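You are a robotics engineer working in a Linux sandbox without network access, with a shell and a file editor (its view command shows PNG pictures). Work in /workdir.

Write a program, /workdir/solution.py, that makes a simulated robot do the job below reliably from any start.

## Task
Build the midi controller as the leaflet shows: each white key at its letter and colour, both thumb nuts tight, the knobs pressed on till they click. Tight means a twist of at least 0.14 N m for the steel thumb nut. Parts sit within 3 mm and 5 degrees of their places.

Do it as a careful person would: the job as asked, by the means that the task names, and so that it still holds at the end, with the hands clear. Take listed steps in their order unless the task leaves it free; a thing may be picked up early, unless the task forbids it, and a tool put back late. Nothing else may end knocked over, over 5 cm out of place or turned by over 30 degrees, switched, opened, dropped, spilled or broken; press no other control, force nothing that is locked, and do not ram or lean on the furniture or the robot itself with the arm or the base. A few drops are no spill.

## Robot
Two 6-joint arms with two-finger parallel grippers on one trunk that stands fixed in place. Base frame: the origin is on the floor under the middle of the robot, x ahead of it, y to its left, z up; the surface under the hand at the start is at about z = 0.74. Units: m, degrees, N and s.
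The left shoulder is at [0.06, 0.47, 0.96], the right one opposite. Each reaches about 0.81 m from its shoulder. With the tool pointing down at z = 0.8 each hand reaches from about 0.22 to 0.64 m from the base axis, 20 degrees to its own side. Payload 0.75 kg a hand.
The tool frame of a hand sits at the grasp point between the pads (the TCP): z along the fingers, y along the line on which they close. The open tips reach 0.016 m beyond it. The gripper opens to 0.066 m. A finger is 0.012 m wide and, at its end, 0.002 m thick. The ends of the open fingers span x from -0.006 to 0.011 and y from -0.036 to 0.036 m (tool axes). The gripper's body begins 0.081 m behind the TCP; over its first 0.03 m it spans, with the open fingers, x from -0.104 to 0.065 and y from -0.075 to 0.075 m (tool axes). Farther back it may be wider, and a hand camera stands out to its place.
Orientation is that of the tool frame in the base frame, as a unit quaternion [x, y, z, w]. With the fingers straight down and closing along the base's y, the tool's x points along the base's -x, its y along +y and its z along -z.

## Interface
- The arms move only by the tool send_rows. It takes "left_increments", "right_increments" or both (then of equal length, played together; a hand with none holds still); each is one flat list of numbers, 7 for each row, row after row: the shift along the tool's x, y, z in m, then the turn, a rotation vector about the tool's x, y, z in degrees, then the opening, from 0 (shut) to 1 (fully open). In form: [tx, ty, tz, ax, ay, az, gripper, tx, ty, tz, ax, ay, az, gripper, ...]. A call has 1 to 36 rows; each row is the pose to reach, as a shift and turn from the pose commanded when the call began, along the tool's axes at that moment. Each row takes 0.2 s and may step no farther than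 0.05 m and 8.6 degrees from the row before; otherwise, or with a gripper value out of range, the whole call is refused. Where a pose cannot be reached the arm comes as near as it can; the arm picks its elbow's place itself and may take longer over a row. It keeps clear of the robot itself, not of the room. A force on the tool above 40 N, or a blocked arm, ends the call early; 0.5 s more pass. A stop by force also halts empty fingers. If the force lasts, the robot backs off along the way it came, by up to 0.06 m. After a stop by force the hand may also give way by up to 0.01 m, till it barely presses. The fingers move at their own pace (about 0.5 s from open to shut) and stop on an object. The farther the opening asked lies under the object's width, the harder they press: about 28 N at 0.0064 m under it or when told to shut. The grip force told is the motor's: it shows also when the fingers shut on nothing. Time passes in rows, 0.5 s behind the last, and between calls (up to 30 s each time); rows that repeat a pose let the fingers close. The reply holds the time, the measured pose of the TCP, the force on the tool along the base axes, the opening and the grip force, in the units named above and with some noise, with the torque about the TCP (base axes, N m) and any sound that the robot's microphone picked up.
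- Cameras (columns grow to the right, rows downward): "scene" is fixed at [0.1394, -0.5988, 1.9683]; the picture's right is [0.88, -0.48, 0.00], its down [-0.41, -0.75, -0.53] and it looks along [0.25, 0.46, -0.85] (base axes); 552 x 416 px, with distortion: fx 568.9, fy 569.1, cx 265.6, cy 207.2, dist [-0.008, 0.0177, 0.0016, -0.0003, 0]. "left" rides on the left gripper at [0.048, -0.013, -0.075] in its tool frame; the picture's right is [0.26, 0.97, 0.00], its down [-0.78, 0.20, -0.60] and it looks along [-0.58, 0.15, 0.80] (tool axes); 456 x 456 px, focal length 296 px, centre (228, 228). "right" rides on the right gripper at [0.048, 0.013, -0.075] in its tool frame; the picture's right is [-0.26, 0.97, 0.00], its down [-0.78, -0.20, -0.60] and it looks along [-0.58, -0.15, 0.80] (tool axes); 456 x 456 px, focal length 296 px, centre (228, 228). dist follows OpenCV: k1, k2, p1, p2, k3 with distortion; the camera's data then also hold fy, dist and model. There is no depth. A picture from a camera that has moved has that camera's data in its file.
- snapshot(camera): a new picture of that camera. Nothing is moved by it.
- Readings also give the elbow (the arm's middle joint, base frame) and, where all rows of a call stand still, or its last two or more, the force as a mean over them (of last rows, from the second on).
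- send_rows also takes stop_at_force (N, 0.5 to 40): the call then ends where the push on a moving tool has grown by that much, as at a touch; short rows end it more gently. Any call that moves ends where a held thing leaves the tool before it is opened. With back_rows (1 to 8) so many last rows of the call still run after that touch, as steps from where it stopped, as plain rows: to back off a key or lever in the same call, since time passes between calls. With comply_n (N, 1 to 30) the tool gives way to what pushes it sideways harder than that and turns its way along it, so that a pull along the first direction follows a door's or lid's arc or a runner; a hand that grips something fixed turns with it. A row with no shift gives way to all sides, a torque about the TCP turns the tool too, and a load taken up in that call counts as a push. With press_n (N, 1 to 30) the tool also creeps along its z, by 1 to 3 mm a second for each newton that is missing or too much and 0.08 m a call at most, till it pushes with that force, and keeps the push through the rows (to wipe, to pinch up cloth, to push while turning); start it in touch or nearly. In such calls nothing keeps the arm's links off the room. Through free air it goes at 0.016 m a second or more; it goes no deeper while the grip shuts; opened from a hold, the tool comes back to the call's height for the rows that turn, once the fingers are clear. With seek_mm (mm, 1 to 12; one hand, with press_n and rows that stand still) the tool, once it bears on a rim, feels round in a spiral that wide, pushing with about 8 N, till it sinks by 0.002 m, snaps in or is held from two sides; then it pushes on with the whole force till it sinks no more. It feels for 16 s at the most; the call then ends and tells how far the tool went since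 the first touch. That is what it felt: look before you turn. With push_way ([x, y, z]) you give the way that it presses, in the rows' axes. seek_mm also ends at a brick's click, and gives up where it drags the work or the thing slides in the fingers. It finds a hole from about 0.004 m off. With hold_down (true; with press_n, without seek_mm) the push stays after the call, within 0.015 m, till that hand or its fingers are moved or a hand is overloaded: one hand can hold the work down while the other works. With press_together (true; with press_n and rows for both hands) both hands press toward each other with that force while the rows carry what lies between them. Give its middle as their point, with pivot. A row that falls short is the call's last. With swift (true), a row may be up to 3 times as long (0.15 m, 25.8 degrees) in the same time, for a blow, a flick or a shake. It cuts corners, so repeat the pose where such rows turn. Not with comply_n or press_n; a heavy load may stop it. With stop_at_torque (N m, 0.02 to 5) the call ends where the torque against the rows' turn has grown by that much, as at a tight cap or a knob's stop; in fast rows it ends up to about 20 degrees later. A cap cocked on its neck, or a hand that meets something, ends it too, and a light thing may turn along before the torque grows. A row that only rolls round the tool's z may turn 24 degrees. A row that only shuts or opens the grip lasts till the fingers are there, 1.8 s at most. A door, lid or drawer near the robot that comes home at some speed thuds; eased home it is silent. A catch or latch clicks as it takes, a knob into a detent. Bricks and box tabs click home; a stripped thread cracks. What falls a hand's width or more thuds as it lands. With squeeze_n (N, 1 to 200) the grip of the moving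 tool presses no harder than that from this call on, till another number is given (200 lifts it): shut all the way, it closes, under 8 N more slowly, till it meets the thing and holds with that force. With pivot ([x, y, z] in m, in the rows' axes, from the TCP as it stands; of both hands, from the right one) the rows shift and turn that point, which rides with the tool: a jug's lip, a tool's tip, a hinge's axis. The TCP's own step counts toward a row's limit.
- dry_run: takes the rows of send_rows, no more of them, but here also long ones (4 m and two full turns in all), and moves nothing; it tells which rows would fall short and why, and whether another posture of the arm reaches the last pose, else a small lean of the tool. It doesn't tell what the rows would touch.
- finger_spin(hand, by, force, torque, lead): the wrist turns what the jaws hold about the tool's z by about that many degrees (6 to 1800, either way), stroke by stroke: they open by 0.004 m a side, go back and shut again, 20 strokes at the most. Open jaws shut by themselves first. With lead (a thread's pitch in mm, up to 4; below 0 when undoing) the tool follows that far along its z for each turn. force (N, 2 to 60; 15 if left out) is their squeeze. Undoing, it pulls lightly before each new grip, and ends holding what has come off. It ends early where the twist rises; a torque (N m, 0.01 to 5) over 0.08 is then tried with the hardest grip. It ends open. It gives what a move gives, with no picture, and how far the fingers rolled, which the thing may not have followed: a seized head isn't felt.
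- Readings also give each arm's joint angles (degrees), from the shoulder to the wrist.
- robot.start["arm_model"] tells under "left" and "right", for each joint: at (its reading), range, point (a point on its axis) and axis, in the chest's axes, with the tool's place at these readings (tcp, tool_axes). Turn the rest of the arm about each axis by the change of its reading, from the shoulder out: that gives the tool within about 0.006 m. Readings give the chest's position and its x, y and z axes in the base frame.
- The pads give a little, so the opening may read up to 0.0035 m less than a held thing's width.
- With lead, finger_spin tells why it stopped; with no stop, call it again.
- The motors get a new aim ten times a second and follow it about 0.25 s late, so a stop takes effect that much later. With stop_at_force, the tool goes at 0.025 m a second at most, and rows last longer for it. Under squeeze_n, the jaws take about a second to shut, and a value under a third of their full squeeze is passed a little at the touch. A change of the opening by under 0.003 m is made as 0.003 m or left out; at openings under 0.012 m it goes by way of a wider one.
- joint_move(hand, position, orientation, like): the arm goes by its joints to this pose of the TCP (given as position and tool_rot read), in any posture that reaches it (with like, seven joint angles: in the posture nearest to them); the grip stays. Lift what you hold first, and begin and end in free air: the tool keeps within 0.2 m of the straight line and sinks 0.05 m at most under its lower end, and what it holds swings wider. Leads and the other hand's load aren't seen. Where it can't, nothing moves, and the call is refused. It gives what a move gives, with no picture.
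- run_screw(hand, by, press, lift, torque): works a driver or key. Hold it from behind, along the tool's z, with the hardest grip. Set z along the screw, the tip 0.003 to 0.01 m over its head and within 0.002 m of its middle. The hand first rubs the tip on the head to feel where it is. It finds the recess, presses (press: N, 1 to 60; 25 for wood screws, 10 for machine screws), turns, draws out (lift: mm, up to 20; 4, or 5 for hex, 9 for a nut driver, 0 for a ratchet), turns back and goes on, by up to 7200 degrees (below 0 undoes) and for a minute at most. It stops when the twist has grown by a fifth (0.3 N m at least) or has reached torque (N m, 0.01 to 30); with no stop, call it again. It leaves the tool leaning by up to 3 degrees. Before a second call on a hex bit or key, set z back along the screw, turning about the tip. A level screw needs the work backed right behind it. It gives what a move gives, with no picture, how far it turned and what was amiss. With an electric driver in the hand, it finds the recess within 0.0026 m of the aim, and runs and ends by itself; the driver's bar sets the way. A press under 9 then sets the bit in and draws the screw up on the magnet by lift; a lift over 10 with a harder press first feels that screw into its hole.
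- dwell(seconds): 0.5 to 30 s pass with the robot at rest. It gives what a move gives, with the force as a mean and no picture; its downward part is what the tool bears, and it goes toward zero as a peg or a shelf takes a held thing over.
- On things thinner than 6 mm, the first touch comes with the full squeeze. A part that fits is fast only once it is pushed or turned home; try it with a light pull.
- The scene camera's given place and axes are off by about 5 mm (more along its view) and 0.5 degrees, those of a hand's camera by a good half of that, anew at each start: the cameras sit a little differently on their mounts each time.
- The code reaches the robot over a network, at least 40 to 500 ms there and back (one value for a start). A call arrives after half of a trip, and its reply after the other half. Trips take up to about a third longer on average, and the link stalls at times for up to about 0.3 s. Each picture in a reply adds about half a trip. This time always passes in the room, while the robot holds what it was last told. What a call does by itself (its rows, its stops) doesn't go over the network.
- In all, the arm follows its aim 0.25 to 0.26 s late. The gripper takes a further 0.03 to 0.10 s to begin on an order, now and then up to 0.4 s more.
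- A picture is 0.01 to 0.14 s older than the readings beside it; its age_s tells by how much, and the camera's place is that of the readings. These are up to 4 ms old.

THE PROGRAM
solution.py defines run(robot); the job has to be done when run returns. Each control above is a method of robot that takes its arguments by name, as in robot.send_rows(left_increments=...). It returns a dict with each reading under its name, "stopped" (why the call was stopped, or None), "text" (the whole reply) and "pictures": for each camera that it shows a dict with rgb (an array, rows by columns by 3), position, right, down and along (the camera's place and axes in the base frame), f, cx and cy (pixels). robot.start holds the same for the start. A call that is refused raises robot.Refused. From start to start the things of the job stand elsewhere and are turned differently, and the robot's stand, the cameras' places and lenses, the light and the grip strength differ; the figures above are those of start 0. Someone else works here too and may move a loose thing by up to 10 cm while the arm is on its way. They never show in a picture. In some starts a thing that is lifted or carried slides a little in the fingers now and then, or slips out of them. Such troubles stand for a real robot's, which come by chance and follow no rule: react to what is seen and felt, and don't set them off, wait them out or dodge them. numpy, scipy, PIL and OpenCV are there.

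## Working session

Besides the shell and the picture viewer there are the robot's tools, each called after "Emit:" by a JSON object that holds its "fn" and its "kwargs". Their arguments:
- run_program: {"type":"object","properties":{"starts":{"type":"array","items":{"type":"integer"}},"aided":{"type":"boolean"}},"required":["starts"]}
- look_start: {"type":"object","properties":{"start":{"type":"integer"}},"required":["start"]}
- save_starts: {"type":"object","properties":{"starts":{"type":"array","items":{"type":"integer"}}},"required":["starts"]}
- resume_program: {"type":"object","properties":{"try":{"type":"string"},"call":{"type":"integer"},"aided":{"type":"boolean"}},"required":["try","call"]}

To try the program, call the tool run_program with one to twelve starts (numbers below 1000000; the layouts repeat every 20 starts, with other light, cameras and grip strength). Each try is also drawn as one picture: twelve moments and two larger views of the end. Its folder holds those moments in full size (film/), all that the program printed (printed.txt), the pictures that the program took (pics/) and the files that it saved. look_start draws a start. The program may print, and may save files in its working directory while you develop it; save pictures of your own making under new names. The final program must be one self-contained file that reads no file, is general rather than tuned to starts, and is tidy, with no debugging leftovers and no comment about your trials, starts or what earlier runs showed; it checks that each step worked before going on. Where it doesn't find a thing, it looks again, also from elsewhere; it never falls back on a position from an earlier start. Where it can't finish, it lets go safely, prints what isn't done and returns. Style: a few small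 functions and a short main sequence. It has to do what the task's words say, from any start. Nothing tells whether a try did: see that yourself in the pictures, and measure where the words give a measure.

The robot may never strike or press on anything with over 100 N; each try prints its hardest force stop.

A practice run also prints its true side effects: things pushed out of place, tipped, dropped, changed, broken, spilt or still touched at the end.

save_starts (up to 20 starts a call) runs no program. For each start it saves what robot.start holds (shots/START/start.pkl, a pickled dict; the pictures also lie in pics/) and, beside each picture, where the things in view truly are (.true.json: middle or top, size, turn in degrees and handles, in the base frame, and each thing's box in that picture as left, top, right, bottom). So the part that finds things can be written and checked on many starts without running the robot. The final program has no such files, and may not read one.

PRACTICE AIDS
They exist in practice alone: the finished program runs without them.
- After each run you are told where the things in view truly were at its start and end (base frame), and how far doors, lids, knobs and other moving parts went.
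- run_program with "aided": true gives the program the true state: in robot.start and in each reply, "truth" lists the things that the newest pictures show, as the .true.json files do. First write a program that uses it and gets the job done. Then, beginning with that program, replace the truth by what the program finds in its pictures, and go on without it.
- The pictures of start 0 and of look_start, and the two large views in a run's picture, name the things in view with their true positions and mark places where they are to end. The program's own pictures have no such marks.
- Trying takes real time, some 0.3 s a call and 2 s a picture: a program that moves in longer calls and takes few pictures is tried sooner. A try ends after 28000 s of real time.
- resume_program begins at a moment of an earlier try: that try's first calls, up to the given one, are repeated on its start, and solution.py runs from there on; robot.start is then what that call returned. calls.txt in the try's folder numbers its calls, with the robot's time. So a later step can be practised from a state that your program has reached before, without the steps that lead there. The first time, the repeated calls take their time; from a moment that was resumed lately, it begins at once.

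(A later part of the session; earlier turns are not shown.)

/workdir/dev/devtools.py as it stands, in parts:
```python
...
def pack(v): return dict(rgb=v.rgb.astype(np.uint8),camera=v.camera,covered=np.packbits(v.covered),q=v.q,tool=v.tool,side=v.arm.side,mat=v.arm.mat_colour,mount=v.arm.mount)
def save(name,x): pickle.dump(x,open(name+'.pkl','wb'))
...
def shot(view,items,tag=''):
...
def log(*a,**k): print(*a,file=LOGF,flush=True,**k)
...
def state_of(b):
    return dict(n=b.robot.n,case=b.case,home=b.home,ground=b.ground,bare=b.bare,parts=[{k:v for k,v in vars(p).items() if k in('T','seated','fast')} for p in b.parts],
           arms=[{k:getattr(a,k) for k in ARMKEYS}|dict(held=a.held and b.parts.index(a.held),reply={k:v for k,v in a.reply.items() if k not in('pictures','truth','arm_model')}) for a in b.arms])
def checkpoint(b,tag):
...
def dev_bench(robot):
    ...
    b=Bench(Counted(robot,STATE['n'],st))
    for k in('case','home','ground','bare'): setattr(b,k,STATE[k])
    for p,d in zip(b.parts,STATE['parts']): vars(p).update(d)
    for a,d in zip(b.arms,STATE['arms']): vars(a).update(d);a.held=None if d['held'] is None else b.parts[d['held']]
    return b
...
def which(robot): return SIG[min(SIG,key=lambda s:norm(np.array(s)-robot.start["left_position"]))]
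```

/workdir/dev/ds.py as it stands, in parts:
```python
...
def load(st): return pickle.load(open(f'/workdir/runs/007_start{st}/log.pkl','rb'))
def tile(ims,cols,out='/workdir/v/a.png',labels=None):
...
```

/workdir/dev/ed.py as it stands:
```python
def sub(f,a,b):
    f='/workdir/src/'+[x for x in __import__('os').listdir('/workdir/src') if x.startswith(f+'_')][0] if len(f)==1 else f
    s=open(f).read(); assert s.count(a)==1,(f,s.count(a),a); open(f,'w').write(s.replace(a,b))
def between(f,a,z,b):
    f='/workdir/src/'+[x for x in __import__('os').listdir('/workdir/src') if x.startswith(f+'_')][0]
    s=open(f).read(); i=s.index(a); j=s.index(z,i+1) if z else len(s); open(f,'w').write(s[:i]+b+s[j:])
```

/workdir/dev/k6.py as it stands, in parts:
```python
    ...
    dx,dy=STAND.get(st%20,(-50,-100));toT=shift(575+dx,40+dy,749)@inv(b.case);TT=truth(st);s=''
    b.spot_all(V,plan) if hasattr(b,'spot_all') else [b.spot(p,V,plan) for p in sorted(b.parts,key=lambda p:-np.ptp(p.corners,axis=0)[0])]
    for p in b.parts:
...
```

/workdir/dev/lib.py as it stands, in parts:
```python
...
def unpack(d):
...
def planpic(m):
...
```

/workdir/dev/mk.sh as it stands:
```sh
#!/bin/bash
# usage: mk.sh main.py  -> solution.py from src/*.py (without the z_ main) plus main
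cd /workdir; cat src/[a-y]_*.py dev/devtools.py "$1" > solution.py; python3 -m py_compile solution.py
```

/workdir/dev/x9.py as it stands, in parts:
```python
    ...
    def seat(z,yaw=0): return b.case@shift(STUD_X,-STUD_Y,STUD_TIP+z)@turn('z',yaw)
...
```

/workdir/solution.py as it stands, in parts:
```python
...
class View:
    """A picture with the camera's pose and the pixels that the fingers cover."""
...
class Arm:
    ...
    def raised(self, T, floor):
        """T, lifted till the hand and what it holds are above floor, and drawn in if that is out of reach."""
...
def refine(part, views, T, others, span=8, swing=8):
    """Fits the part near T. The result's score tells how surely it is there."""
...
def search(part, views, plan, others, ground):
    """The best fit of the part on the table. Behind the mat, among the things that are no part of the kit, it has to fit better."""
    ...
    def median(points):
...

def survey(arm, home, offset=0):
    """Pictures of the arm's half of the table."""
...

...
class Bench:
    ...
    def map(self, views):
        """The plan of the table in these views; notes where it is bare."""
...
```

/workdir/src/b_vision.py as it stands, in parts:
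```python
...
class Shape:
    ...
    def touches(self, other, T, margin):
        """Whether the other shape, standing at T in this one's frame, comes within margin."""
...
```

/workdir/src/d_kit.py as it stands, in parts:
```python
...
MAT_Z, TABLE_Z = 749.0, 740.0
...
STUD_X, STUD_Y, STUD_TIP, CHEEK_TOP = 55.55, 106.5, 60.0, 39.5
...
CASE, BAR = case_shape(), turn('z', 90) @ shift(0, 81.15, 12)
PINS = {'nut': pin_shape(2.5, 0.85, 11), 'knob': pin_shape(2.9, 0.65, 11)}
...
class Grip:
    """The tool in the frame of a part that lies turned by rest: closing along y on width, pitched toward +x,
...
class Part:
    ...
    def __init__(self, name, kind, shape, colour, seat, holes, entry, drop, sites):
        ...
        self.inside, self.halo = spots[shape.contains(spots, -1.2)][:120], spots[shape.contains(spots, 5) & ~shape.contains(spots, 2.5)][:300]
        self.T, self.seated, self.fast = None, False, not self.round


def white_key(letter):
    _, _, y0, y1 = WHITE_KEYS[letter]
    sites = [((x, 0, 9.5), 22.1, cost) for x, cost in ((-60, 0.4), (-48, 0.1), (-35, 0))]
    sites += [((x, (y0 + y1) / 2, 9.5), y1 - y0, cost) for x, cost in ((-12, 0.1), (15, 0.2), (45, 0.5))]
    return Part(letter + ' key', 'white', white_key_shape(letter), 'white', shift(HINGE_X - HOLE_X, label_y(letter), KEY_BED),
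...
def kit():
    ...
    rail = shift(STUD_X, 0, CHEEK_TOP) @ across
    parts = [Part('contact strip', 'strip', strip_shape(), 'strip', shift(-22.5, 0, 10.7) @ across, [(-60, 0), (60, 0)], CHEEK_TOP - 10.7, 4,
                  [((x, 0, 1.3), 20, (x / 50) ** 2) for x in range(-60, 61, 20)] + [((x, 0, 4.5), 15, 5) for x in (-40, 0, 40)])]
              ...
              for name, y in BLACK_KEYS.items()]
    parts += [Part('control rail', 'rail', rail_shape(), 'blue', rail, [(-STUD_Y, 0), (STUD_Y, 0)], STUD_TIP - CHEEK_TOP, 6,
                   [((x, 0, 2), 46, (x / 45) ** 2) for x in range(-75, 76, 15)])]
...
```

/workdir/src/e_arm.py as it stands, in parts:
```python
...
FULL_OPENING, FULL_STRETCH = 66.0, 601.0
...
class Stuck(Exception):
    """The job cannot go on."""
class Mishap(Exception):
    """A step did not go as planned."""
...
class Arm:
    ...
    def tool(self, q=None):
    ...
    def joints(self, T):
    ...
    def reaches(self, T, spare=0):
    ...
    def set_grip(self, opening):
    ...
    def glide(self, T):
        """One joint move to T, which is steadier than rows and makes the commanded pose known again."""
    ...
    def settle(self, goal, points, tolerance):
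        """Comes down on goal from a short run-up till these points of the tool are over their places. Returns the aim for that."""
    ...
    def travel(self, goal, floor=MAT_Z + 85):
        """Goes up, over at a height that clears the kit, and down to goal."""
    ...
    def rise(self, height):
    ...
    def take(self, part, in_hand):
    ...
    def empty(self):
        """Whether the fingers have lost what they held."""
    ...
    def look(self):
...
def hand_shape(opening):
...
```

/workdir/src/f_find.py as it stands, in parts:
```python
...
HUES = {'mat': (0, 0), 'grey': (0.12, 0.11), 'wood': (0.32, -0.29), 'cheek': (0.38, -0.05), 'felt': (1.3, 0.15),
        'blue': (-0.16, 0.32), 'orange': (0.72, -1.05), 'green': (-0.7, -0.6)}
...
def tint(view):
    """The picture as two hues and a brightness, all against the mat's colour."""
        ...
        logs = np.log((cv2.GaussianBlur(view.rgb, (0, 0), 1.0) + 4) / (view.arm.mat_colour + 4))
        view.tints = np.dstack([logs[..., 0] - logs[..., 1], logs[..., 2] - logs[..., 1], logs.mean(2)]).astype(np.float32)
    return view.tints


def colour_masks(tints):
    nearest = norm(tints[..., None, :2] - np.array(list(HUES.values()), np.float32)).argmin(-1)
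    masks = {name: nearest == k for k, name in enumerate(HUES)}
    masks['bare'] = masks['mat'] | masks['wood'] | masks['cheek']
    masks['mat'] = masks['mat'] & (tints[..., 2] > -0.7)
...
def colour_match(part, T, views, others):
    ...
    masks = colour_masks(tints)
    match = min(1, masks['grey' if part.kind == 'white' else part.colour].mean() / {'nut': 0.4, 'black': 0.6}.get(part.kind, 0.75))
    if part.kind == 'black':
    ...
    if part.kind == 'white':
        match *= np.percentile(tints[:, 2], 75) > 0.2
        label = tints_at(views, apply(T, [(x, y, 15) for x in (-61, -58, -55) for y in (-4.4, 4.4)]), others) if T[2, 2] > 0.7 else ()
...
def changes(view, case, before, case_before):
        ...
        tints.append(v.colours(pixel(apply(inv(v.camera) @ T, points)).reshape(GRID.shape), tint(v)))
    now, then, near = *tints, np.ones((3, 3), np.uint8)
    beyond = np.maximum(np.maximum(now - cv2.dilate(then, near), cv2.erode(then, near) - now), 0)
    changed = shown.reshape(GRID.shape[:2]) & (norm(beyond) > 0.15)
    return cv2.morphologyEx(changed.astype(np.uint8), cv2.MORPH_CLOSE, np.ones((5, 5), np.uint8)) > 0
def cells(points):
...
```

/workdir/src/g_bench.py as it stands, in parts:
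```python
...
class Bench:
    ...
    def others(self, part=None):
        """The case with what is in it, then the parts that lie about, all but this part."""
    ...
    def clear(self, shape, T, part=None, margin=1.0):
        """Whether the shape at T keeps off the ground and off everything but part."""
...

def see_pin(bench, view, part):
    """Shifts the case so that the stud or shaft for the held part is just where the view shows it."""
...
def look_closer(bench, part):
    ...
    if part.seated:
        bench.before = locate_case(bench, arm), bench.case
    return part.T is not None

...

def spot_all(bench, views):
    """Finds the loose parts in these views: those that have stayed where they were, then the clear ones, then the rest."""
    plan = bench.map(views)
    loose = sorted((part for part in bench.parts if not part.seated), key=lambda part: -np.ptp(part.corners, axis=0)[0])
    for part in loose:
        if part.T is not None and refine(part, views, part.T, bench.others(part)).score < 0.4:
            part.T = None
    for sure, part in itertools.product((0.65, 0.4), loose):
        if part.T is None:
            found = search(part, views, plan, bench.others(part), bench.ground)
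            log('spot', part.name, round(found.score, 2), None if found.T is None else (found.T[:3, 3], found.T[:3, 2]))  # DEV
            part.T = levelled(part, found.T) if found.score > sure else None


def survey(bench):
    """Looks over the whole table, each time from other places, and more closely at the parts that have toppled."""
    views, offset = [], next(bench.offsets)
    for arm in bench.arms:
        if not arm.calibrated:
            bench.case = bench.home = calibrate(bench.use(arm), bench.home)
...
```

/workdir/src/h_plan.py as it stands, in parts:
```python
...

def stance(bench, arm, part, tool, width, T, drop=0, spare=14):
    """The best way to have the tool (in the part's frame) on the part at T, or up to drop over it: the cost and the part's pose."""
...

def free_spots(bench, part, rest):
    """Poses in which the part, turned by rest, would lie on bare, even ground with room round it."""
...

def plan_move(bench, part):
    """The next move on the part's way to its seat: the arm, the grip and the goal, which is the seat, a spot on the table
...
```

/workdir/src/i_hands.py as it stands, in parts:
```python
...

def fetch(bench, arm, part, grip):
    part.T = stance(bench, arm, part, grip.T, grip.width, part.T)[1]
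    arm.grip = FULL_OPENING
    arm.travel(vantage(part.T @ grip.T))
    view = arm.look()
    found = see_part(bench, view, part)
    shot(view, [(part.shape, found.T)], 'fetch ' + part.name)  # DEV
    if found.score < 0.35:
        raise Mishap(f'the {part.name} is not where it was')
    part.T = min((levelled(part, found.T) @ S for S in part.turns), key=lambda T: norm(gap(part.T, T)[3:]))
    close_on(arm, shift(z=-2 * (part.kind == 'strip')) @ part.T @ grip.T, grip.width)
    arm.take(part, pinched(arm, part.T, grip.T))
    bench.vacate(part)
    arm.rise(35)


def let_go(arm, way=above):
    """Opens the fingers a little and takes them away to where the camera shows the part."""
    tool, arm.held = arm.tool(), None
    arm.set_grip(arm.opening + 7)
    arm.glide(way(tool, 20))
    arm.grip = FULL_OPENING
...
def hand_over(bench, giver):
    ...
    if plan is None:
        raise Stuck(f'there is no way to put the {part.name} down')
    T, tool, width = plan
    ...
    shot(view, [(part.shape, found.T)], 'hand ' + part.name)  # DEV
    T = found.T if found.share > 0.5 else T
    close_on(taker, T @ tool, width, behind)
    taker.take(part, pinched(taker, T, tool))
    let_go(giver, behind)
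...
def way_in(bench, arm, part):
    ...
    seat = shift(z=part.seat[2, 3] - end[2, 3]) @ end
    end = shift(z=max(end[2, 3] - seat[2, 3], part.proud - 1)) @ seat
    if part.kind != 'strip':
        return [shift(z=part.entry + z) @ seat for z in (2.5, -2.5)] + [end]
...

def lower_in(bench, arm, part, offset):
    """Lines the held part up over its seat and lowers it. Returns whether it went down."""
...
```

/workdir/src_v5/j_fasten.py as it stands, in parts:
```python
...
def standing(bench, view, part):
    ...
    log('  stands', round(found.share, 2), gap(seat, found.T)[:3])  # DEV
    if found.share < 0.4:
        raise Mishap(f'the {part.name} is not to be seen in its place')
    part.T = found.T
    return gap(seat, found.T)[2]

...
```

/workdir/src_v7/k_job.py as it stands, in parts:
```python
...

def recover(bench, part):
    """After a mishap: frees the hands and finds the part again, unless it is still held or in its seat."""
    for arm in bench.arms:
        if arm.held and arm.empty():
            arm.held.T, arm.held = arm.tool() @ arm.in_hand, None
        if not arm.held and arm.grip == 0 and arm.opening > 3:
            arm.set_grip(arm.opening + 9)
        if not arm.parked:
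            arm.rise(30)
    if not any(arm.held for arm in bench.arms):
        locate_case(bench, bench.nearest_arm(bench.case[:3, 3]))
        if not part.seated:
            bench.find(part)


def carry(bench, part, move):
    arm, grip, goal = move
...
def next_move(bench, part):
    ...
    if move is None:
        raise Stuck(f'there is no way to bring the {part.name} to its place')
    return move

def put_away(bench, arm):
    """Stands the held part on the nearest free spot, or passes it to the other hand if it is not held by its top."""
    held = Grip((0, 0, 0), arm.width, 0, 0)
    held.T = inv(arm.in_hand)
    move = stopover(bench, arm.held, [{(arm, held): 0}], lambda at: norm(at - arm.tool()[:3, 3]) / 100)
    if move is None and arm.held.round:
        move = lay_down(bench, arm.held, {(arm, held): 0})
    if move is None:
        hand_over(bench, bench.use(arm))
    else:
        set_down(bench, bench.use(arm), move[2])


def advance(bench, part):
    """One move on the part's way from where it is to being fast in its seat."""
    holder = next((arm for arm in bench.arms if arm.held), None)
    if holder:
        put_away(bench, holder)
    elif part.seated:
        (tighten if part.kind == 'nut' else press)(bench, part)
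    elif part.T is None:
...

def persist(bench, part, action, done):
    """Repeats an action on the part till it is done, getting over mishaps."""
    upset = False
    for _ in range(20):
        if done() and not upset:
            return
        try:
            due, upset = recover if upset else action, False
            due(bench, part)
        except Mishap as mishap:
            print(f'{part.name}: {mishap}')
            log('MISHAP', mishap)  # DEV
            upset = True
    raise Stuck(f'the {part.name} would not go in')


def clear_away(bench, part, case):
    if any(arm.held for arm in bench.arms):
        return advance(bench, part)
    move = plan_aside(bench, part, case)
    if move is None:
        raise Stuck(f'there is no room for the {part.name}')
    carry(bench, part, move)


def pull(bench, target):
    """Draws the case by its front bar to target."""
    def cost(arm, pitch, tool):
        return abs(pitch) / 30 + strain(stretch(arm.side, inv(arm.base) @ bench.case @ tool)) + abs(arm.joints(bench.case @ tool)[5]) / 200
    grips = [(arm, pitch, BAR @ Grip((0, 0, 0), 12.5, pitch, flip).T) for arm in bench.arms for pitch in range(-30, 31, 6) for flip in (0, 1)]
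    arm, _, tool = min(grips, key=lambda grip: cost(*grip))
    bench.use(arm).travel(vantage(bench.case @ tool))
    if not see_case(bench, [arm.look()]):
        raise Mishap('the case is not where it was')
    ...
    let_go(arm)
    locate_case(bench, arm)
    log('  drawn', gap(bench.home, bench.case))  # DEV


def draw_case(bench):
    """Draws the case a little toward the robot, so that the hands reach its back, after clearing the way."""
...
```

View /workdir/v/a.png

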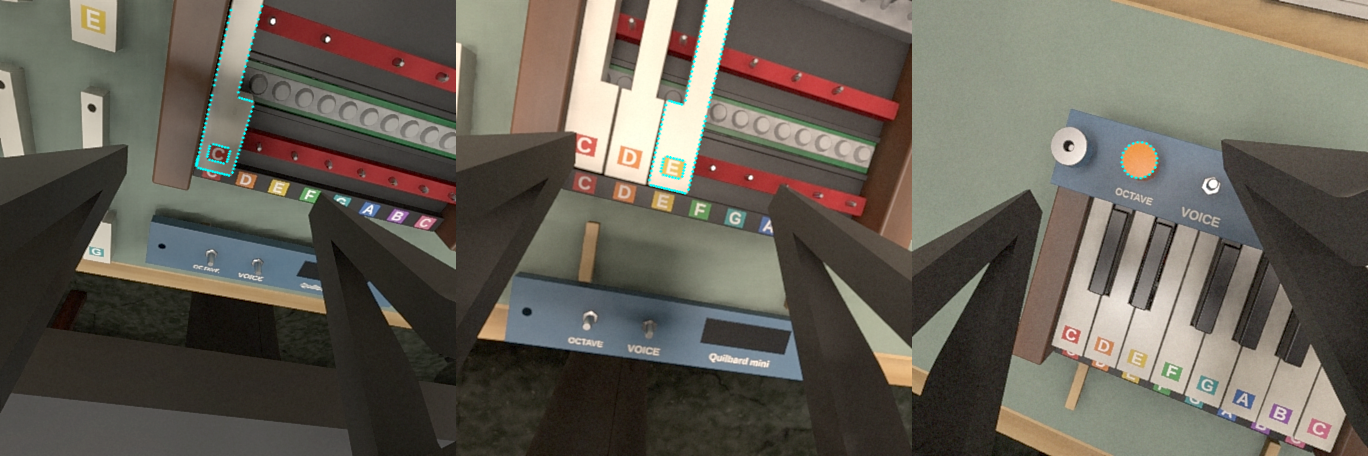

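```bash
cd /workdir; cat > /tmp/e.py <<'E'
from ed import *
sub('f',"""    masks = {name: nearest == k for k, name in enumerate(HUES)}
""","""    nearest[(nearest == 0) & (tints[..., 2] > 0.9)] = 1  # overexposed white takes on the mat's hue
    masks = {name: nearest == k for k, name in enumerate(HUES)}
""")
sub('f',"{'nut': 0.4, 'black': 0.6}.get(part.kind, 0.75))","{'nut': 0.4, 'knob': 0.5, 'black': 0.6}.get(part.kind, 0.75))")
sub('f',"match *= np.percentile(tints[:, 2], 75) > 0.2","match *= np.interp(np.percentile(tints[:, 2], 75), (-0.5, 0.2), (0, 1))")
# ---- planning
between('h','def stance(','def free_spots(','''def stance(bench, arm, part, tool, width, T, drop=0, spare=14, rough=False):
    """The best way to have the tool (in the part's frame) on the part at T, or up to drop over it: the cost and the part's pose.
    With rough, the hand may lean against the part's own axes and the fingertips may graze what lies beside it."""
    def cost(S):
        U = T @ S @ tool
        return strain(stretch(arm.side, inv(arm.base) @ U), spare) + 8 * U[2, 1] ** 2 + (arm.joints(U)[5] / 400) ** 2 + 10 * (1 - S[2, 2])
    pads = pose(at=(tool @ PADS)[:3, 3])
    leans = [pads @ turn('x', angle) @ inv(pads) for angle in (-26, -13, 13, 26) if rough and not part.round]
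    ways = [(cost(S), T @ S) for S in part.turns + leans if (T @ S @ tool)[2, 2] < -0.55]
    for price, way in sorted(ways, key=lambda way: way[0]):
        if price < 8 and arm.reaches(way @ tool):
            for z in np.arange(0, drop + 0.1, 1.0):
                if bench.clear(hand_shape(round(width + 7)), shift(z=z + 3 * rough) @ way @ tool, part, 1 - 2 * rough):
                    return price + 0.05 * z, shift(z=z) @ way
    return np.inf, None


def holds(bench, part, T, drop=0, rough=False):
    """The cost of each arm and grip that can hold the part at T."""
    costs = {(arm, grip): stance(bench, arm, part, grip.T, grip.width, T, drop, rough=rough)[0] + grip.cost / 2
             for arm in bench.arms for grip in part.grips}
    return {hold: cost for hold, cost in costs.items() if np.isfinite(cost)}


''')
between('h','def plan_move(',None,'''def best_move(bench, part, takes, puts):
    for slack in ({'black': 1, 'nut': 1, 'knob': 1}.get(part.kind, 2), np.inf):
        good = {hold: cost for hold, cost in puts.items() if cost < min(puts.values()) + slack}
        direct = [hold for hold in takes if hold in good]
        if direct:
            return *min(direct, key=lambda hold: takes[hold] + good[hold]), 'seat'
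        move = stopover(bench, part, [takes, good], lambda at: norm(at - bench.case[:3, 3]) / 200)
        if move:
            return move
    if part.round:
        return lay_down(bench, part, takes)
    return next(((arm, grip, 'hand') for arm, grip in sorted(takes, key=takes.get) if meeting(bench, arm, part, grip.T, grip.width)), None)


def plan_move(bench, part):
    """The next move on the part's way to its seat: the arm, the grip and the goal, which is the seat, a spot on the table
    where it changes grips, or the other hand."""
    puts = {hold: cost for hold, cost in holds(bench, part, bench.case @ part.seat, part.drop).items() if hold[1].upright}
    if not puts:
        raise Mishap(f'the place of the {part.name} is out of reach')
    return best_move(bench, part, holds(bench, part, part.T), puts) or best_move(bench, part, holds(bench, part, part.T, rough=True), puts)


def plan_aside(bench, part, case):
    """The move that takes the part to one side of the table, if possible to where it is handy for the case at that pose."""
    def liking(at):
        return abs(abs(at[:, 1]) - 370) / 40 + abs(at[:, 0] - 420) / 100
    takes = holds(bench, part, part.T) or holds(bench, part, part.T, rough=True)
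    return stopover(bench, part, [takes, holds(bench, part, case @ part.seat)], liking) or stopover(bench, part, [takes], liking)


''')
# ---- hands
between('i','def fetch(','def let_go(','''def fetch(bench, arm, part, grip):
    ways = (stance(bench, arm, part, grip.T, grip.width, part.T, rough=rough)[1] for rough in (False, True))
    S = inv(part.T) @ next(way for way in ways if way is not None)
    arm.grip = FULL_OPENING
    arm.travel(vantage(part.T @ S @ grip.T))
    view = arm.look()
    found = see_part(bench, view, part)
    shot(view, [(part.shape, found.T)], 'fetch ' + part.name)  # DEV
    if found.score < 0.33:
        raise Mishap(f'the {part.name} is not where it was')
    part.T = min((levelled(part, found.T) @ spun for spun in part.turns), key=lambda T: norm(gap(part.T, T)[3:]))
    part.shun(grip, 1)
    close_on(arm, shift(z=-2 * (part.kind == 'strip')) @ part.T @ S @ grip.T, grip.width)
    part.shun(grip, -1)
    arm.take(part, pinched(arm, part.T @ S, grip.T))
    bench.vacate(part)
    arm.rise(35)


''')
sub('d','''        self.T, self.seated, self.fast = None, False, not self.round
''','''        self.T, self.seated, self.fast = None, False, not self.round

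    def shun(self, grip, cost):
        """Adds to the cost of all grips near this one."""
        for other in self.grips:
            other.cost += cost * (norm(other.T[:3, 3] - grip.T[:3, 3]) < 8 and other.T[:3, 2] @ grip.T[:3, 2] > 0.9)
''')
sub('i',"    arm.set_grip(arm.opening + 7)\n","    arm.set_grip(arm.opening + 5.5)\n")
sub('i','''    T = found.T if found.share > 0.5 else T
    close_on(taker, T @ tool, width, behind)
    taker.take(part, pinched(taker, T, tool))''','''    if found.share < 0.4:
        raise Mishap(f'the {part.name} is not held as it seemed')
    close_on(taker, found.T @ tool, width, behind)
    taker.take(part, pinched(taker, found.T, tool))''')
sub('i',"raise Stuck(f'there is no way to put the {part.name} down')","raise Mishap(f'the {part.name} cannot be passed on as it is held')")
sub('i',"    end = shift(z=max(end[2, 3] - seat[2, 3], part.proud - 1)) @ seat\n","    end = shift(z=max(end[2, 3] - seat[2, 3] + (part.kind == 'white'), part.proud - 1)) @ seat\n")
between('i','def lower_in(',None,'''def line_up(bench, arm, part, offset):
    """Brings the held part over its seat, going by pictures. Returns its way in and the aim that has it at the way's start."""
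    over = bench.case @ way_in(bench, arm, part)[0] @ inv(arm.in_hand)
    arm.travel(behind(over, 35) if part.round else shift(z=22) @ over, MAT_Z + 75)
    for again in (False,) if part.round else (False, True):
        view = arm.look()
        see_held(view)
        if not see_case(bench, [view], part):
            shot(view, [bench.others(part)[0], (part.shape, view.tool @ arm.in_hand)], 'LOST ' + part.name)  # DEV
            locate_case(bench, arm, part)
            return None, None
        if part.round:
            see_pin(bench, view, part)
        way = [bench.case @ shift(*offset) @ T for T in way_in(bench, arm, part)]
        holes = apply(arm.in_hand, part.holes)
        miss = apply(view.tool, holes) - apply(way[0], part.holes)
        log('  miss', miss.ravel())  # DEV
        shot(view, [bench.others(part)[0], (part.shape, view.tool @ arm.in_hand)] + ([(PINS[part.kind], bench.case @ part.seat @ shift(z=part.entry))] if part.round else []), 'hover ' + part.name)  # DEV
        if not again or norm(miss * (1, 1, 0.3)).max() > 0.7:
            aim = arm.settle(way[0] @ inv(arm.in_hand), holes, 0.55)
    return way, aim


def lower_in(arm, part, way, aim):
    """Lowers the held part along its way and trims its place. Returns how far it stays above the way's end."""
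    def miss():
        return apply(arm.tool() @ arm.in_hand, part.holes) - apply(T, part.holes)
    trim = aim @ arm.in_hand @ inv(way[0])
    for T in way[1:]:
        aim = pose(at=apply(trim, way[0][:3, 3]) - way[0][:3, 3]) @ pose(trim[:3, :3] @ T[:3, :3], T[:3, 3]) @ inv(arm.in_hand)
        arm.glide(aim)
        log('  sink', miss().ravel(), arm.force)  # DEV
    view = arm.look()
    see_held(view)
    log('  end', miss().ravel(), 'drop', T[2, 3] - MAT_Z - part.seat[2, 3])  # DEV
    shot(view, [(part.shape, view.tool @ arm.in_hand)], 'end ' + part.name)  # DEV
    for _ in range(0 if part.round else 3):
        if miss()[:, 2].max() < 7 and abs(miss()[-1, :2]).max() > 0.8:
            aim = shift(*-0.7 * miss()[-1, :2]) @ aim
            arm.glide(aim)
            log('  trim', miss().ravel(), arm.force)  # DEV
    return miss()[:, 2].max()


def install(bench, arm):
    part = arm.held
    for attempt, offset in enumerate([(0, 0), (0, 0), *circle(0, 0, 1.2, 6)[[3, 0, 2, 5, 4, 1]]][:8 if part.round else 4]):
        way, aim = line_up(bench, arm, part, offset)
        if way and lower_in(arm, part, way, aim) < (9 if attempt and part.kind == 'black' else 4.5 - part.proud / 5):
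            break
        arm.rise(15)
    else:
        raise Mishap(f'the {part.name} does not go down')
    part.T = arm.tool() @ arm.in_hand
    let_go(arm)
    inspect(bench, arm, part)


''')
sub('d',"[(-60, 0), (60, 0)], CHEEK_TOP - 10.7","[(-60, 0), (60, 0), (0, 0)], CHEEK_TOP - 10.7")
sub('d',"rail, [(-STUD_Y, 0), (STUD_Y, 0)], STUD_TIP","rail, [(-STUD_Y, 0), (STUD_Y, 0), (0, 0)], STUD_TIP")
# ---- job
between('k','def recover(','def carry(','''def recover(bench, part):
    """After a mishap: frees the hands and finds the part again, unless it is still held."""
    for arm in bench.arms:
        if arm.held and arm.empty():
            arm.held.T, arm.held = arm.tool() @ arm.in_hand, None
        if not arm.held and arm.grip == 0 and arm.opening > 3:
            arm.set_grip(arm.opening + 9)
        if not arm.parked:
            arm.rise(30)
    if not any(arm.held for arm in bench.arms):
        find(bench, part)


''')
sub('k',"        raise Stuck(f'there is no way to bring","        raise Mishap(f'there is no way to bring")
between('k','def put_away(','def persist(','''def put_away(bench, arm):
    """Puts the held part on the nearest free spot: upright if it is held so, else as it can lie."""
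    part, held = arm.held, Grip((0, 0, 0), arm.width, 0, 0)
    held.T = inv(arm.in_hand)
    for rest in (np.eye(4), turn('y', 90), turn('x', 180)) if part.round else (turn('x', angle) for angle in (0, 90, -90, 180)):
        move = stopover(bench, part, [{(arm, held): 0}], lambda at: norm(at - arm.tool()[:3, 3]) / 100, rest)
        if move:
            return set_down(bench, bench.use(arm), move[2])
    raise Stuck(f'there is no room to put the {part.name} down')


def advance(bench, part):
    """One move on the part's way from where it is to being fast in its seat."""
    if part.seated:
        (tighten if part.kind == 'nut' else press)(bench, part)
    else:
        carry(bench, part, next_move(bench, part))


''')
between('k','def persist(','def pull(','''def persist(bench, part, action, done):
    """Repeats an action on the part till it is done, getting over mishaps."""
    upset, searches = False, 0
    for _ in range(24):
        holder = next((arm for arm in bench.arms if arm.held), None)
        try:
            if upset:
                upset = False
                recover(bench, part)
            elif holder:
                put_away(bench, holder)
            elif done():
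                return
            elif part.T is not None:
                action(bench, part)
            elif searches < 2:
                searches += 1
                survey(bench)
                upset = part.T is None
            else:
                raise Stuck(f'the {part.name} is not to be found')
        except Mishap as mishap:
            print(f'{part.name}: {mishap}')
            log('MISHAP', mishap)  # DEV
            upset = True
    raise Stuck(f'the {part.name} would not go in')


def clear_away(bench, part, case):
    carry(bench, part, plan_aside(bench, part, case) or next_move(bench, part))


''')
between('k','def draw_case(',None,'''def precarious(bench, part):
    """Whether the part leans or lies on its side close to the table's edge, where it may slide or roll off."""
    round_it = apply(part.T, part.middle)[:2] + circle(0, 0, 45)
    return part.T[2, 2] < 0.98 and (bench.ground[tuple(cells(round_it).T)] == 0).sum() > 2


def prepare(bench):
    """Puts parts aside that lie badly, then draws the case a little toward the robot, so that the hands reach its back."""
    def placed_well(part):
        return part.T is None or not (precarious(bench, part) or far > 8 and CASE.touches(part.shape, inv(target) @ part.T, 16))
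    far = np.mean([(inv(arm.base) @ bench.home)[0, 3] for arm in bench.arms]) - 480
    target = bench.home @ shift(-np.clip(far, 0, 36))
    bench.remember(bench.arms[1])
    for part in bench.parts:
        persist(bench, part, functools.partial(clear_away, case=target), functools.partial(placed_well, part))
    if far > 8:
        persist(bench, bench.parts[0], lambda *_: pull(bench, target), lambda: gap(target, bench.case)[0] < 8)
''')
sub('k',"    bench.remember(bench.arms[1])\n","    remember(bench, bench.use(bench.arms[1]))\n")
sub('k',"    locate_case(bench, arm)\n    log('  drawn'","    remember(bench, arm)\n    log('  drawn'")
sub('g',"        bench.before = locate_case(bench, arm), bench.case\n","        remember(bench, arm)\n")
sub('g','''def see_pin(''','''def remember(bench, arm):
    """Keeps a picture of the case as it is now, against which a thing that falls on it will show."""
    bench.before = locate_case(bench, arm), bench.case


def see_pin(''')
E
dev/py /tmp/e.py; sed -n '/^def carry/,/^def put_away/p' src/k_job.py
```

```text
def carry(bench, part, move):
    arm, grip, goal = move
    log('MOVE', part.name, arm.side, np.array(grip.tips), grip.pitch, grip.flip, goal if isinstance(goal, str) else (goal[:3, 3], round(heading(goal))), 't', arm.reply['clock'])  # DEV
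    fetch(bench, bench.use(arm), part, grip)
    if not isinstance(goal, str):
        set_down(bench, arm, goal)
    elif goal == 'seat':
        install(bench, arm)
    else:
        hand_over(bench, arm)


def next_move(bench, part):
    """Plans the part's next move, with a fresh look at the table if it has to be put down there."""
    move = plan_move(bench, part)
    if move is None or not isinstance(move[2], str):
        target = bench.case[:3, 3] - (150, 0, 0) if move is None else move[2][:3, 3]
        bench.map(look_down(bench.nearest_arm(target) if move is None else bench.use(move[0]), target))
        move = plan_move(bench, part)
    if move is None:
        raise Mishap(f'there is no way to bring the {part.name} to its place')
    return move


def put_away(bench, arm):
```

```bash
cd /workdir; cat > /tmp/e.py <<'E'
from ed import *
sub('i',"    part.shun(grip, 1)\n","")
sub('i',"    part.shun(grip, -1)\n","")
sub('k',"    fetch(bench, bench.use(arm), part, grip)\n","    part.shun(grip, 1)  # a grip that fails is not the first choice next time\n    fetch(bench, bench.use(arm), part, grip)\n")
sub('k',"        hand_over(bench, arm)\n","        hand_over(bench, arm)\n    part.shun(grip, -1)\n")
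sub('k',"    carry(bench, part, plan_aside(bench, part, case) or next_move(bench, part))\n","""    move = plan_aside(bench, part, case) or next_move(bench, part)
    if str(move[2]) == 'seat':
        raise Stuck(f'there is no room for the {part.name}')
    carry(bench, part, move)
""")
sub('/workdir/dev/k6.py',"b.spot_all(V,plan) if hasattr(b,'spot_all') else [b.spot(p,V,plan) for p in sorted(b.parts,key=lambda p:-np.ptp(p.corners,axis=0)[0])]","spot_all(b,V);pickle.dump((b.case,b.ground,b.bare,[p.T for p in b.parts]),open(f'/tmp/sv{st}.pkl','wb'))")
E
dev/py /tmp/e.py; cd dev; (./py k6.py "['027_start%d'%s for s in (20,21,22,23,24)]" > /tmp/o1 2>&1 & ./py k6.py "['027_start%d'%s for s in (25,26,27,28,35,38)]" > /tmp/o2 2>&1; wait); cat /tmp/o1 /tmp/o2
```

```text
20 42s  st73 C 93 D 97 E 87 F 95 G 96 A 96 B 95 hi85/t19 C#75 D#75 F#75 G#73 A#72 co75 le90 ri87<408,-151,756> or90<453,-250,756> gr86<449,-291,757>
21 41s  st74 C 94 D 96 E 87 F 94 G 95 A 95 B 96 hi86/t4 C#90 D#77 F#73 G#73 A#73 co77 le98<316,-175,756> ri89 or92<406,-237,757> gr88<337,-294,757>
22 57s  st70 C 96 D 98 E 87 F 92/t6 G 97 A 94 B 95 hi96/t5 C#83/t8 D#77 F#76 G#74 A#73 co78 le95<286,-309,758> ri75/t90 or91<281,-349,757> gr90<332,-456,757>
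23 118s  st60 C 94 D 97 E 87 F 92 G 97 A 96 B 95 hi91 C#62 D#60 F#61 G#60 A#56 co70 le85<356,-254,757> ri79 or96<344,-289,757> gr89<528,-488,748>
24 63s  st69 C 96 D 98 E 87 F 94/t5 G 96 A 96 B 95 hi90/t5 C#63 D#67 F#64 G#64 A#63 co74 le86 ri80<453,-222,757> or96<392,-273,757> gr89<550,-328,756>
25 39s  st76 C 96 D 98 E 89 F 92/t4 G 96 A 96 B 96 hi94/t4 C#89 D#86 F#81 G#76 A#75 co76 le98<287,-158,757> ri94 or92<361,-204,757> gr90<434,-320,749>
26 93s  st70 C 94 D 87 E 69 F 96/t4 G 75 A 82 B 85 hi78 C#78 D#66 F#63 G#68 A#66 co61/t16 le66 [right thumb nut none] or90<439,-293,757> gr94<368,-345,757>
27 40s  st73 C 96 D 97 E 88 F 82/t5 G 85 A 96 B 97 hi88/t5 C#72 D#85 F#71 G#73 A#72 co81 le87 ri78<376,-278,756> or91<392,-334,757> gr95<524,-448,749>
28 46s  st79 C 95 D 97 E 88 F 93/t7 G 94 A 93 B 93 hi90 C#82 D#75 F#81 G#77 A#75 co82/t19 le92<376,-277,756> ri61/t90!(5,90,steel thumb nut) or90<306,-317,747> gr90/t90<406,-429,749>
35 49s  st75 C 95 D 97 E 87 F 91 G 96 A 95 B 97 hi92 C#81 D#89 F#76 G#79 A#75 co78 le88 ri70/t90<254,-262,750> or95<273,-331,757> gr90<314,-353,758>
38 65s  st71 C 91 D 97 E 88 F 97 G 97 A 97 B 96 hi90/t4 C#76 D#73 F#69 G#68 A#83/t96!(2,90,black key) co74 le89 ri73/t90<293,-266,749> or90<402,-315,757> gr91<413,-405,757>
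```

```bash
cd /workdir; cat > /tmp/e.py <<'E'
from ed import *
sub('f',"    nearest[(nearest == 0) & (tints[..., 2] > 0.9)] = 1  # overexposed white takes on the mat's hue\n","")
sub('f',"logs.mean(2)]).astype(np.float32)\n","logs.mean(2)]).astype(np.float32)\n        view.tints[(view.smooth.min(2) > 200) & (view.smooth.max(2) > 240), :2] = HUES['grey']  # overexposed\n")
E
dev/py /tmp/e.py; cd dev; ./py s3.py | cut -c1-200; (./py k6.py "['027_start%d'%s for s in (26,)]" > /tmp/o1 2>&1 & ./py k6.py "['027_start%d'%s for s in (23,)]" > /tmp/o2 2>&1; wait); cat /tmp/o1 /tmp/o2
cat > /tmp/q.py <<'E'
from lib import *
d=pickle.load(open(f'/workdir/runs/027_start26/survey0.pkl','rb'));V=[unpack(v) for v in d['views']]
print(V[0].arm.mat_colour,V[-1].arm.mat_colour)
ims=[]
for v in (V[1],V[4],V[-3],V[-4]):
    ims+=[v.rgb.astype(np.uint8),planpic(colour_masks(tint(v)))[::-1,::-1]]
tile(ims,4,out='/workdir/v/a.png')
E
./py /tmp/q.py
```

```text
86 [[ 0.15  0.16  0.16]
 [-0.01  0.02  0.04]
 [-0.47  0.05  0.17]] {'grey': np.float64(0.8), 'cheek': np.float64(0.12), 'felt': np.float64(0.08), 'bare': np.float64(0.12), 'white': np.float64(0.2), 'dark': np.float64(0.4), 'black': np.float64(0.
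91 [[ 0.12  0.12  0.12]
 [-0.24  0.11  0.11]
 [ 1.13  1.37  1.38]] {'mat': np.float64(0.02), 'grey': np.float64(0.84), 'wood': np.float64(0.12), 'cheek': np.float64(0.01), 'orange': np.float64(0.01), 'bare': np.float64(0.15), 'white': np.float64
100 [[ 0.56  0.6   0.64]
 [-0.66 -0.46 -0.39]
 [ 0.49  0.59  0.65]] {'wood': np.float64(0.76), 'orange': np.float64(0.51), 'bare': np.float64(0.76), 'table': np.float64(0.76)} [70.83 75.28 63.99]
26 67s  st70 C 94 D 98 E 89 F 96/t4 G 98 A 96 B 90 hi87 C#78 D#69 F#67 G#62 A#66 co72/t16 le89 ri43/t90<351,-237,752> or90<439,-293,757> gr94<368,-345,757>
23 128s  st60 C 94 D 97 E 87 F 92 G 97 A 96 B 95 hi91 C#62 D#60 F#61 G#60 A#56 co70 le85<356,-254,757> ri79 or96<344,-289,757> gr89<528,-488,748>
[41.16 46.09 39.93] [49.05 55.88 50.14]
```

View /workdir/v/a.png

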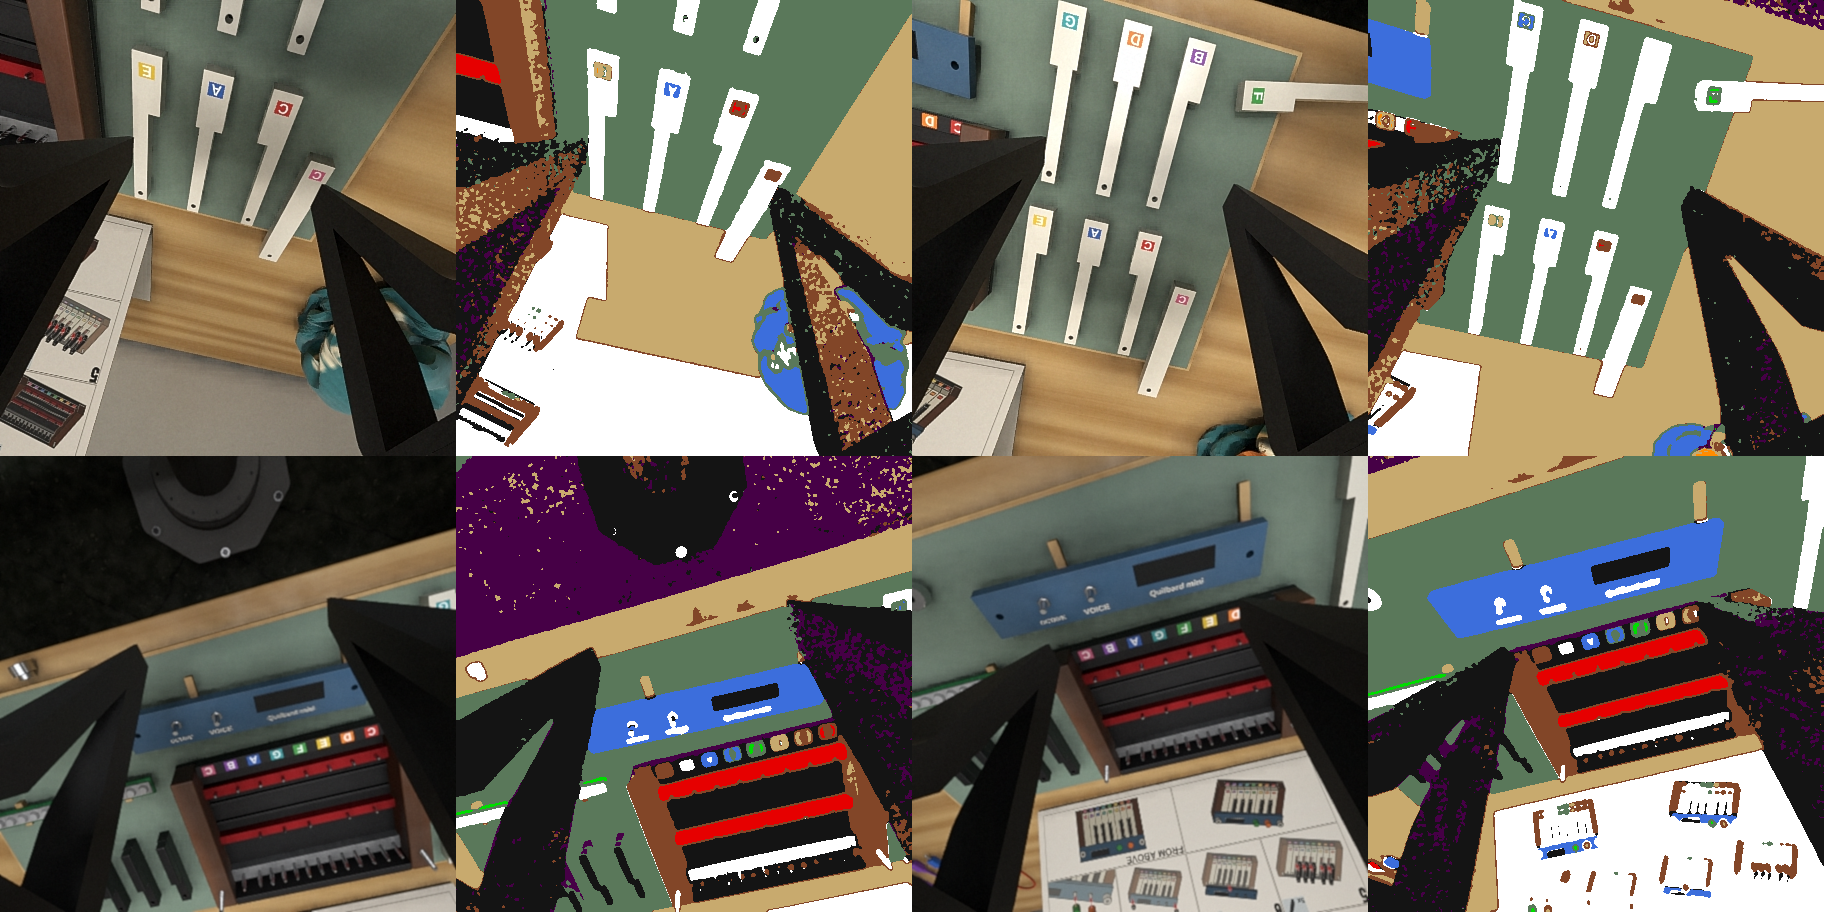

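```bash
cd /workdir; cat > /tmp/e.py <<'E'
from ed import *
sub('f',"""    now, then, near = *tints, np.ones((3, 3), np.uint8)
""","""    now, then, near = *tints, np.ones((3, 3), np.uint8)
    now = now - np.median((now - then).reshape(-1, 3)[shown], axis=0)
""")
between('g','def spot_all(','def survey(','''def spot_all(bench, views):
    """Finds the loose parts in these views: those that have stayed where they were, then the clear ones, then the rest.
    Returns those that need a closer look."""
    plan, doubtful = bench.map(views), []
    loose = sorted((part for part in bench.parts if not part.seated), key=lambda part: -np.ptp(part.corners, axis=0)[0])
    for part in loose:
        if part.T is not None and refine(part, views, part.T, bench.others(part)).score < 0.4:
            part.T = None
    for sure, part in itertools.product((0.55, 0.25), loose):
        if part.T is None:
            found = search(part, views, plan, bench.others(part), bench.ground)
            log('spot', part.name, round(found.score, 2), None if found.T is None else (found.T[:3, 3], found.T[:3, 2]))  # DEV
            if found.score > sure:
                part.T = levelled(part, found.T)
                doubtful += [part] * (found.score < 0.55 or part.T[2, 2] < 0.9)
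    return doubtful


''')
sub('g','''    spot_all(bench, views)
    save(''','''    save(''')
sub('g','''    for part in bench.parts:
        if part.T is not None and part.T[2, 2] < 0.9:
            look_closer(bench, part)
''','''    for part in spot_all(bench, views):
        look_closer(bench, part)
''')
sub('g','and more closely at the parts that have toppled','and more closely at what is in doubt')
sub('g',"doubtful += [part] * (found.score < 0.55 or part.T[2, 2] < 0.9)","if found.score < 0.55 or part.T[2, 2] < 0.9:\n                    doubtful.append(part)")
sub('/workdir/dev/devtools.py',"for k in('case','home','ground','bare'): setattr(b,k,STATE[k])","for k in('case','home','ground','bare'): setattr(b,k,STATE[k])\n    if STATE.get('before'):\n        d,c=STATE['before'];v=View(cv2.imdecode(d['rgb'],1),d['camera'],np.unpackbits(d['covered'])[:456*456].reshape(456,456)>0);v.tool=d['tool'];v.arm=b.arms[d['side']=='right'];b.before=v,c")
sub('/workdir/dev/devtools.py',"return dict(n=b.robot.n,","return dict(n=b.robot.n,before=b.before and (pack(b.before[0])|dict(rgb=cv2.imencode('.png',b.before[0].rgb.astype(np.uint8))[1]),b.before[1]),")
E
dev/py /tmp/e.py
cat > dev/m7.py <<'E'
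import traceback
class Over(BaseException): pass
def run(robot):
    b=dev_bench(robot);st=which(robot);log('start',st);rng=np.random.default_rng(st)
    P={p.name:p for p in b.parts};W=b.parts[1:9];K=b.parts[9:14];R=b.parts[15:]
    group={9:1,10:1,11:1,16:1,12:2,18:2,8:2,14:2,17:3,0:3,19:4,5:4}.get(st,1)
    due={};plain=fetch
    def dropping(bench,arm,part,grip):
        if b.robot.n>1080: raise Over
        plain(bench,arm,part,grip)
        if due.get(part) and grip.upright:
            phase=due[part].pop(0);here=arm.tool();seat=bench.case@part.seat
            over=shift(z=part.entry+24)@seat@inv(arm.in_hand)
            if phase=='up': arm.travel(arm.raised(here,MAT_Z+rng.uniform(45,85)))
            elif phase!='lift':
                if not arm.reaches(over,3) or part.round: 
                    T=stance(bench,arm,part,inv(arm.in_hand),arm.width,seat,14,0)[1]
                    over=here if T is None else shift(z=part.entry+24)@T@inv(arm.in_hand)
                a,c=arm.joints(arm.raised(here,MAT_Z+85)),arm.joints(arm.raised(over,MAT_Z+85))
                u={'way':rng.uniform(0.1,0.45),'case':rng.uniform(0.7,0.95),'hover':1}[phase]
                arm.travel(over if phase=='hover' else arm.raised(arm.tool(a+(c-a)*u),MAT_Z+85))
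            log('DROP',part.name,phase,(arm.tool()@arm.in_hand)[:3,3],b.robot.n);print('DROP',part.name,phase)
            arm.set_grip(arm.opening+6);arm.set_grip(0)
            raise Mishap('injected')
    globals()['fetch']=dropping
    def job(p,done=None):
        n=b.robot.n
        try:
            persist(b,p,advance,done or (lambda:p.seated));print('  ok',p.name,b.robot.n-n)
        except Exception as e:
            print('  FAILED',p.name,repr(e)[:200]);log(traceback.format_exc())
            for a in b.arms:
                if a.held:
                    a.held=None;a.set_grip(66)
        checkpoint(b,p.name)
    try:
        survey(b);checkpoint(b,'survey');prepare(b);checkpoint(b,'drawn')
        if group==1:
            ph=['case','up','hover','case','way','case','lift','case','hover']
            for k,p in enumerate(b.parts[:9]): due[p]=[ph[(k+st)%9]]
            for p in b.parts: job(p)
        if group==2:
            for k,p in enumerate([K[4],R[1],K[0],R[3],K[1],R[0],K[2],R[2],K[3]]):
                due[p]=[['up','way','lift'][(k+st)%3]]
                job(p,lambda:p.seated or p.T is not None and not due[p] and p.T[2,2]>0.97)
        if group==3:
            for k,p in enumerate(K): due[p]=[['case','hover'][(k+st)%2]]
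            for p in b.parts: job(p)
        if group==4:
            for k,p in enumerate(b.parts[14:]): due[p]=[['up','hover'],['case'],['hover'],['hover'],['case']][k]
            for p in b.parts[14:]: job(p)
    except Over: print('over')
    except Exception as e: print(traceback.format_exc()[-600:]);log(traceback.format_exc())
    checkpoint(b,'end')
E
dev/mk.sh dev/m7.py; python3 -m pyflakes solution.py 2>/dev/null | head; cat dev/fake.py | head -40
```

```text
# kinematic stand-in for the robot: checks rows and reach, no pictures
from lib import *
S=pickle.load(open('/workdir/shots/0/start.pkl','rb'))
class Fake:
    start=S
if __name__=='__main__':
  for side in SIGN:
    a=Arm(Fake,side)
    for c in((575,40),(475,-110),(575,-10),(475,40)):
        print(side,c,[ (len([1 for s,T in viewpoints(a,np.r_[c,769],(250,215)[k%2],MAT_Z+100,rolls=(-roll*SIGN[side],)) ])) for k,roll in enumerate((0, 35, 70, 105, 60, 10, -35, -70, -110, -150, -175, -190))])
    for x,y,d in [] and ((510,30,340),(510,-100,340),(590,60,300),(590,270,300),(590,480,300),(370,480,300),(370,270,300),(370,60,300)):
        p=viewpoints(a,(x,-y*SIGN[side],MAT_Z),d,MAT_Z+150,rolls=(0,));s,T=min(p,key=lambda p:p[0]+max(0,p[1][0,3]-520));print(x,y,round(s),T[:3,3],a.joints(T))
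    print([round(a.joints(shift(450,-100*SIGN[side],950)@turn('z',-r*SIGN[side])@DOWN)[5]) for r in(0, 35, 70, 105, 60, 10, -35, -70, -110, -150, -175, -190)])
```

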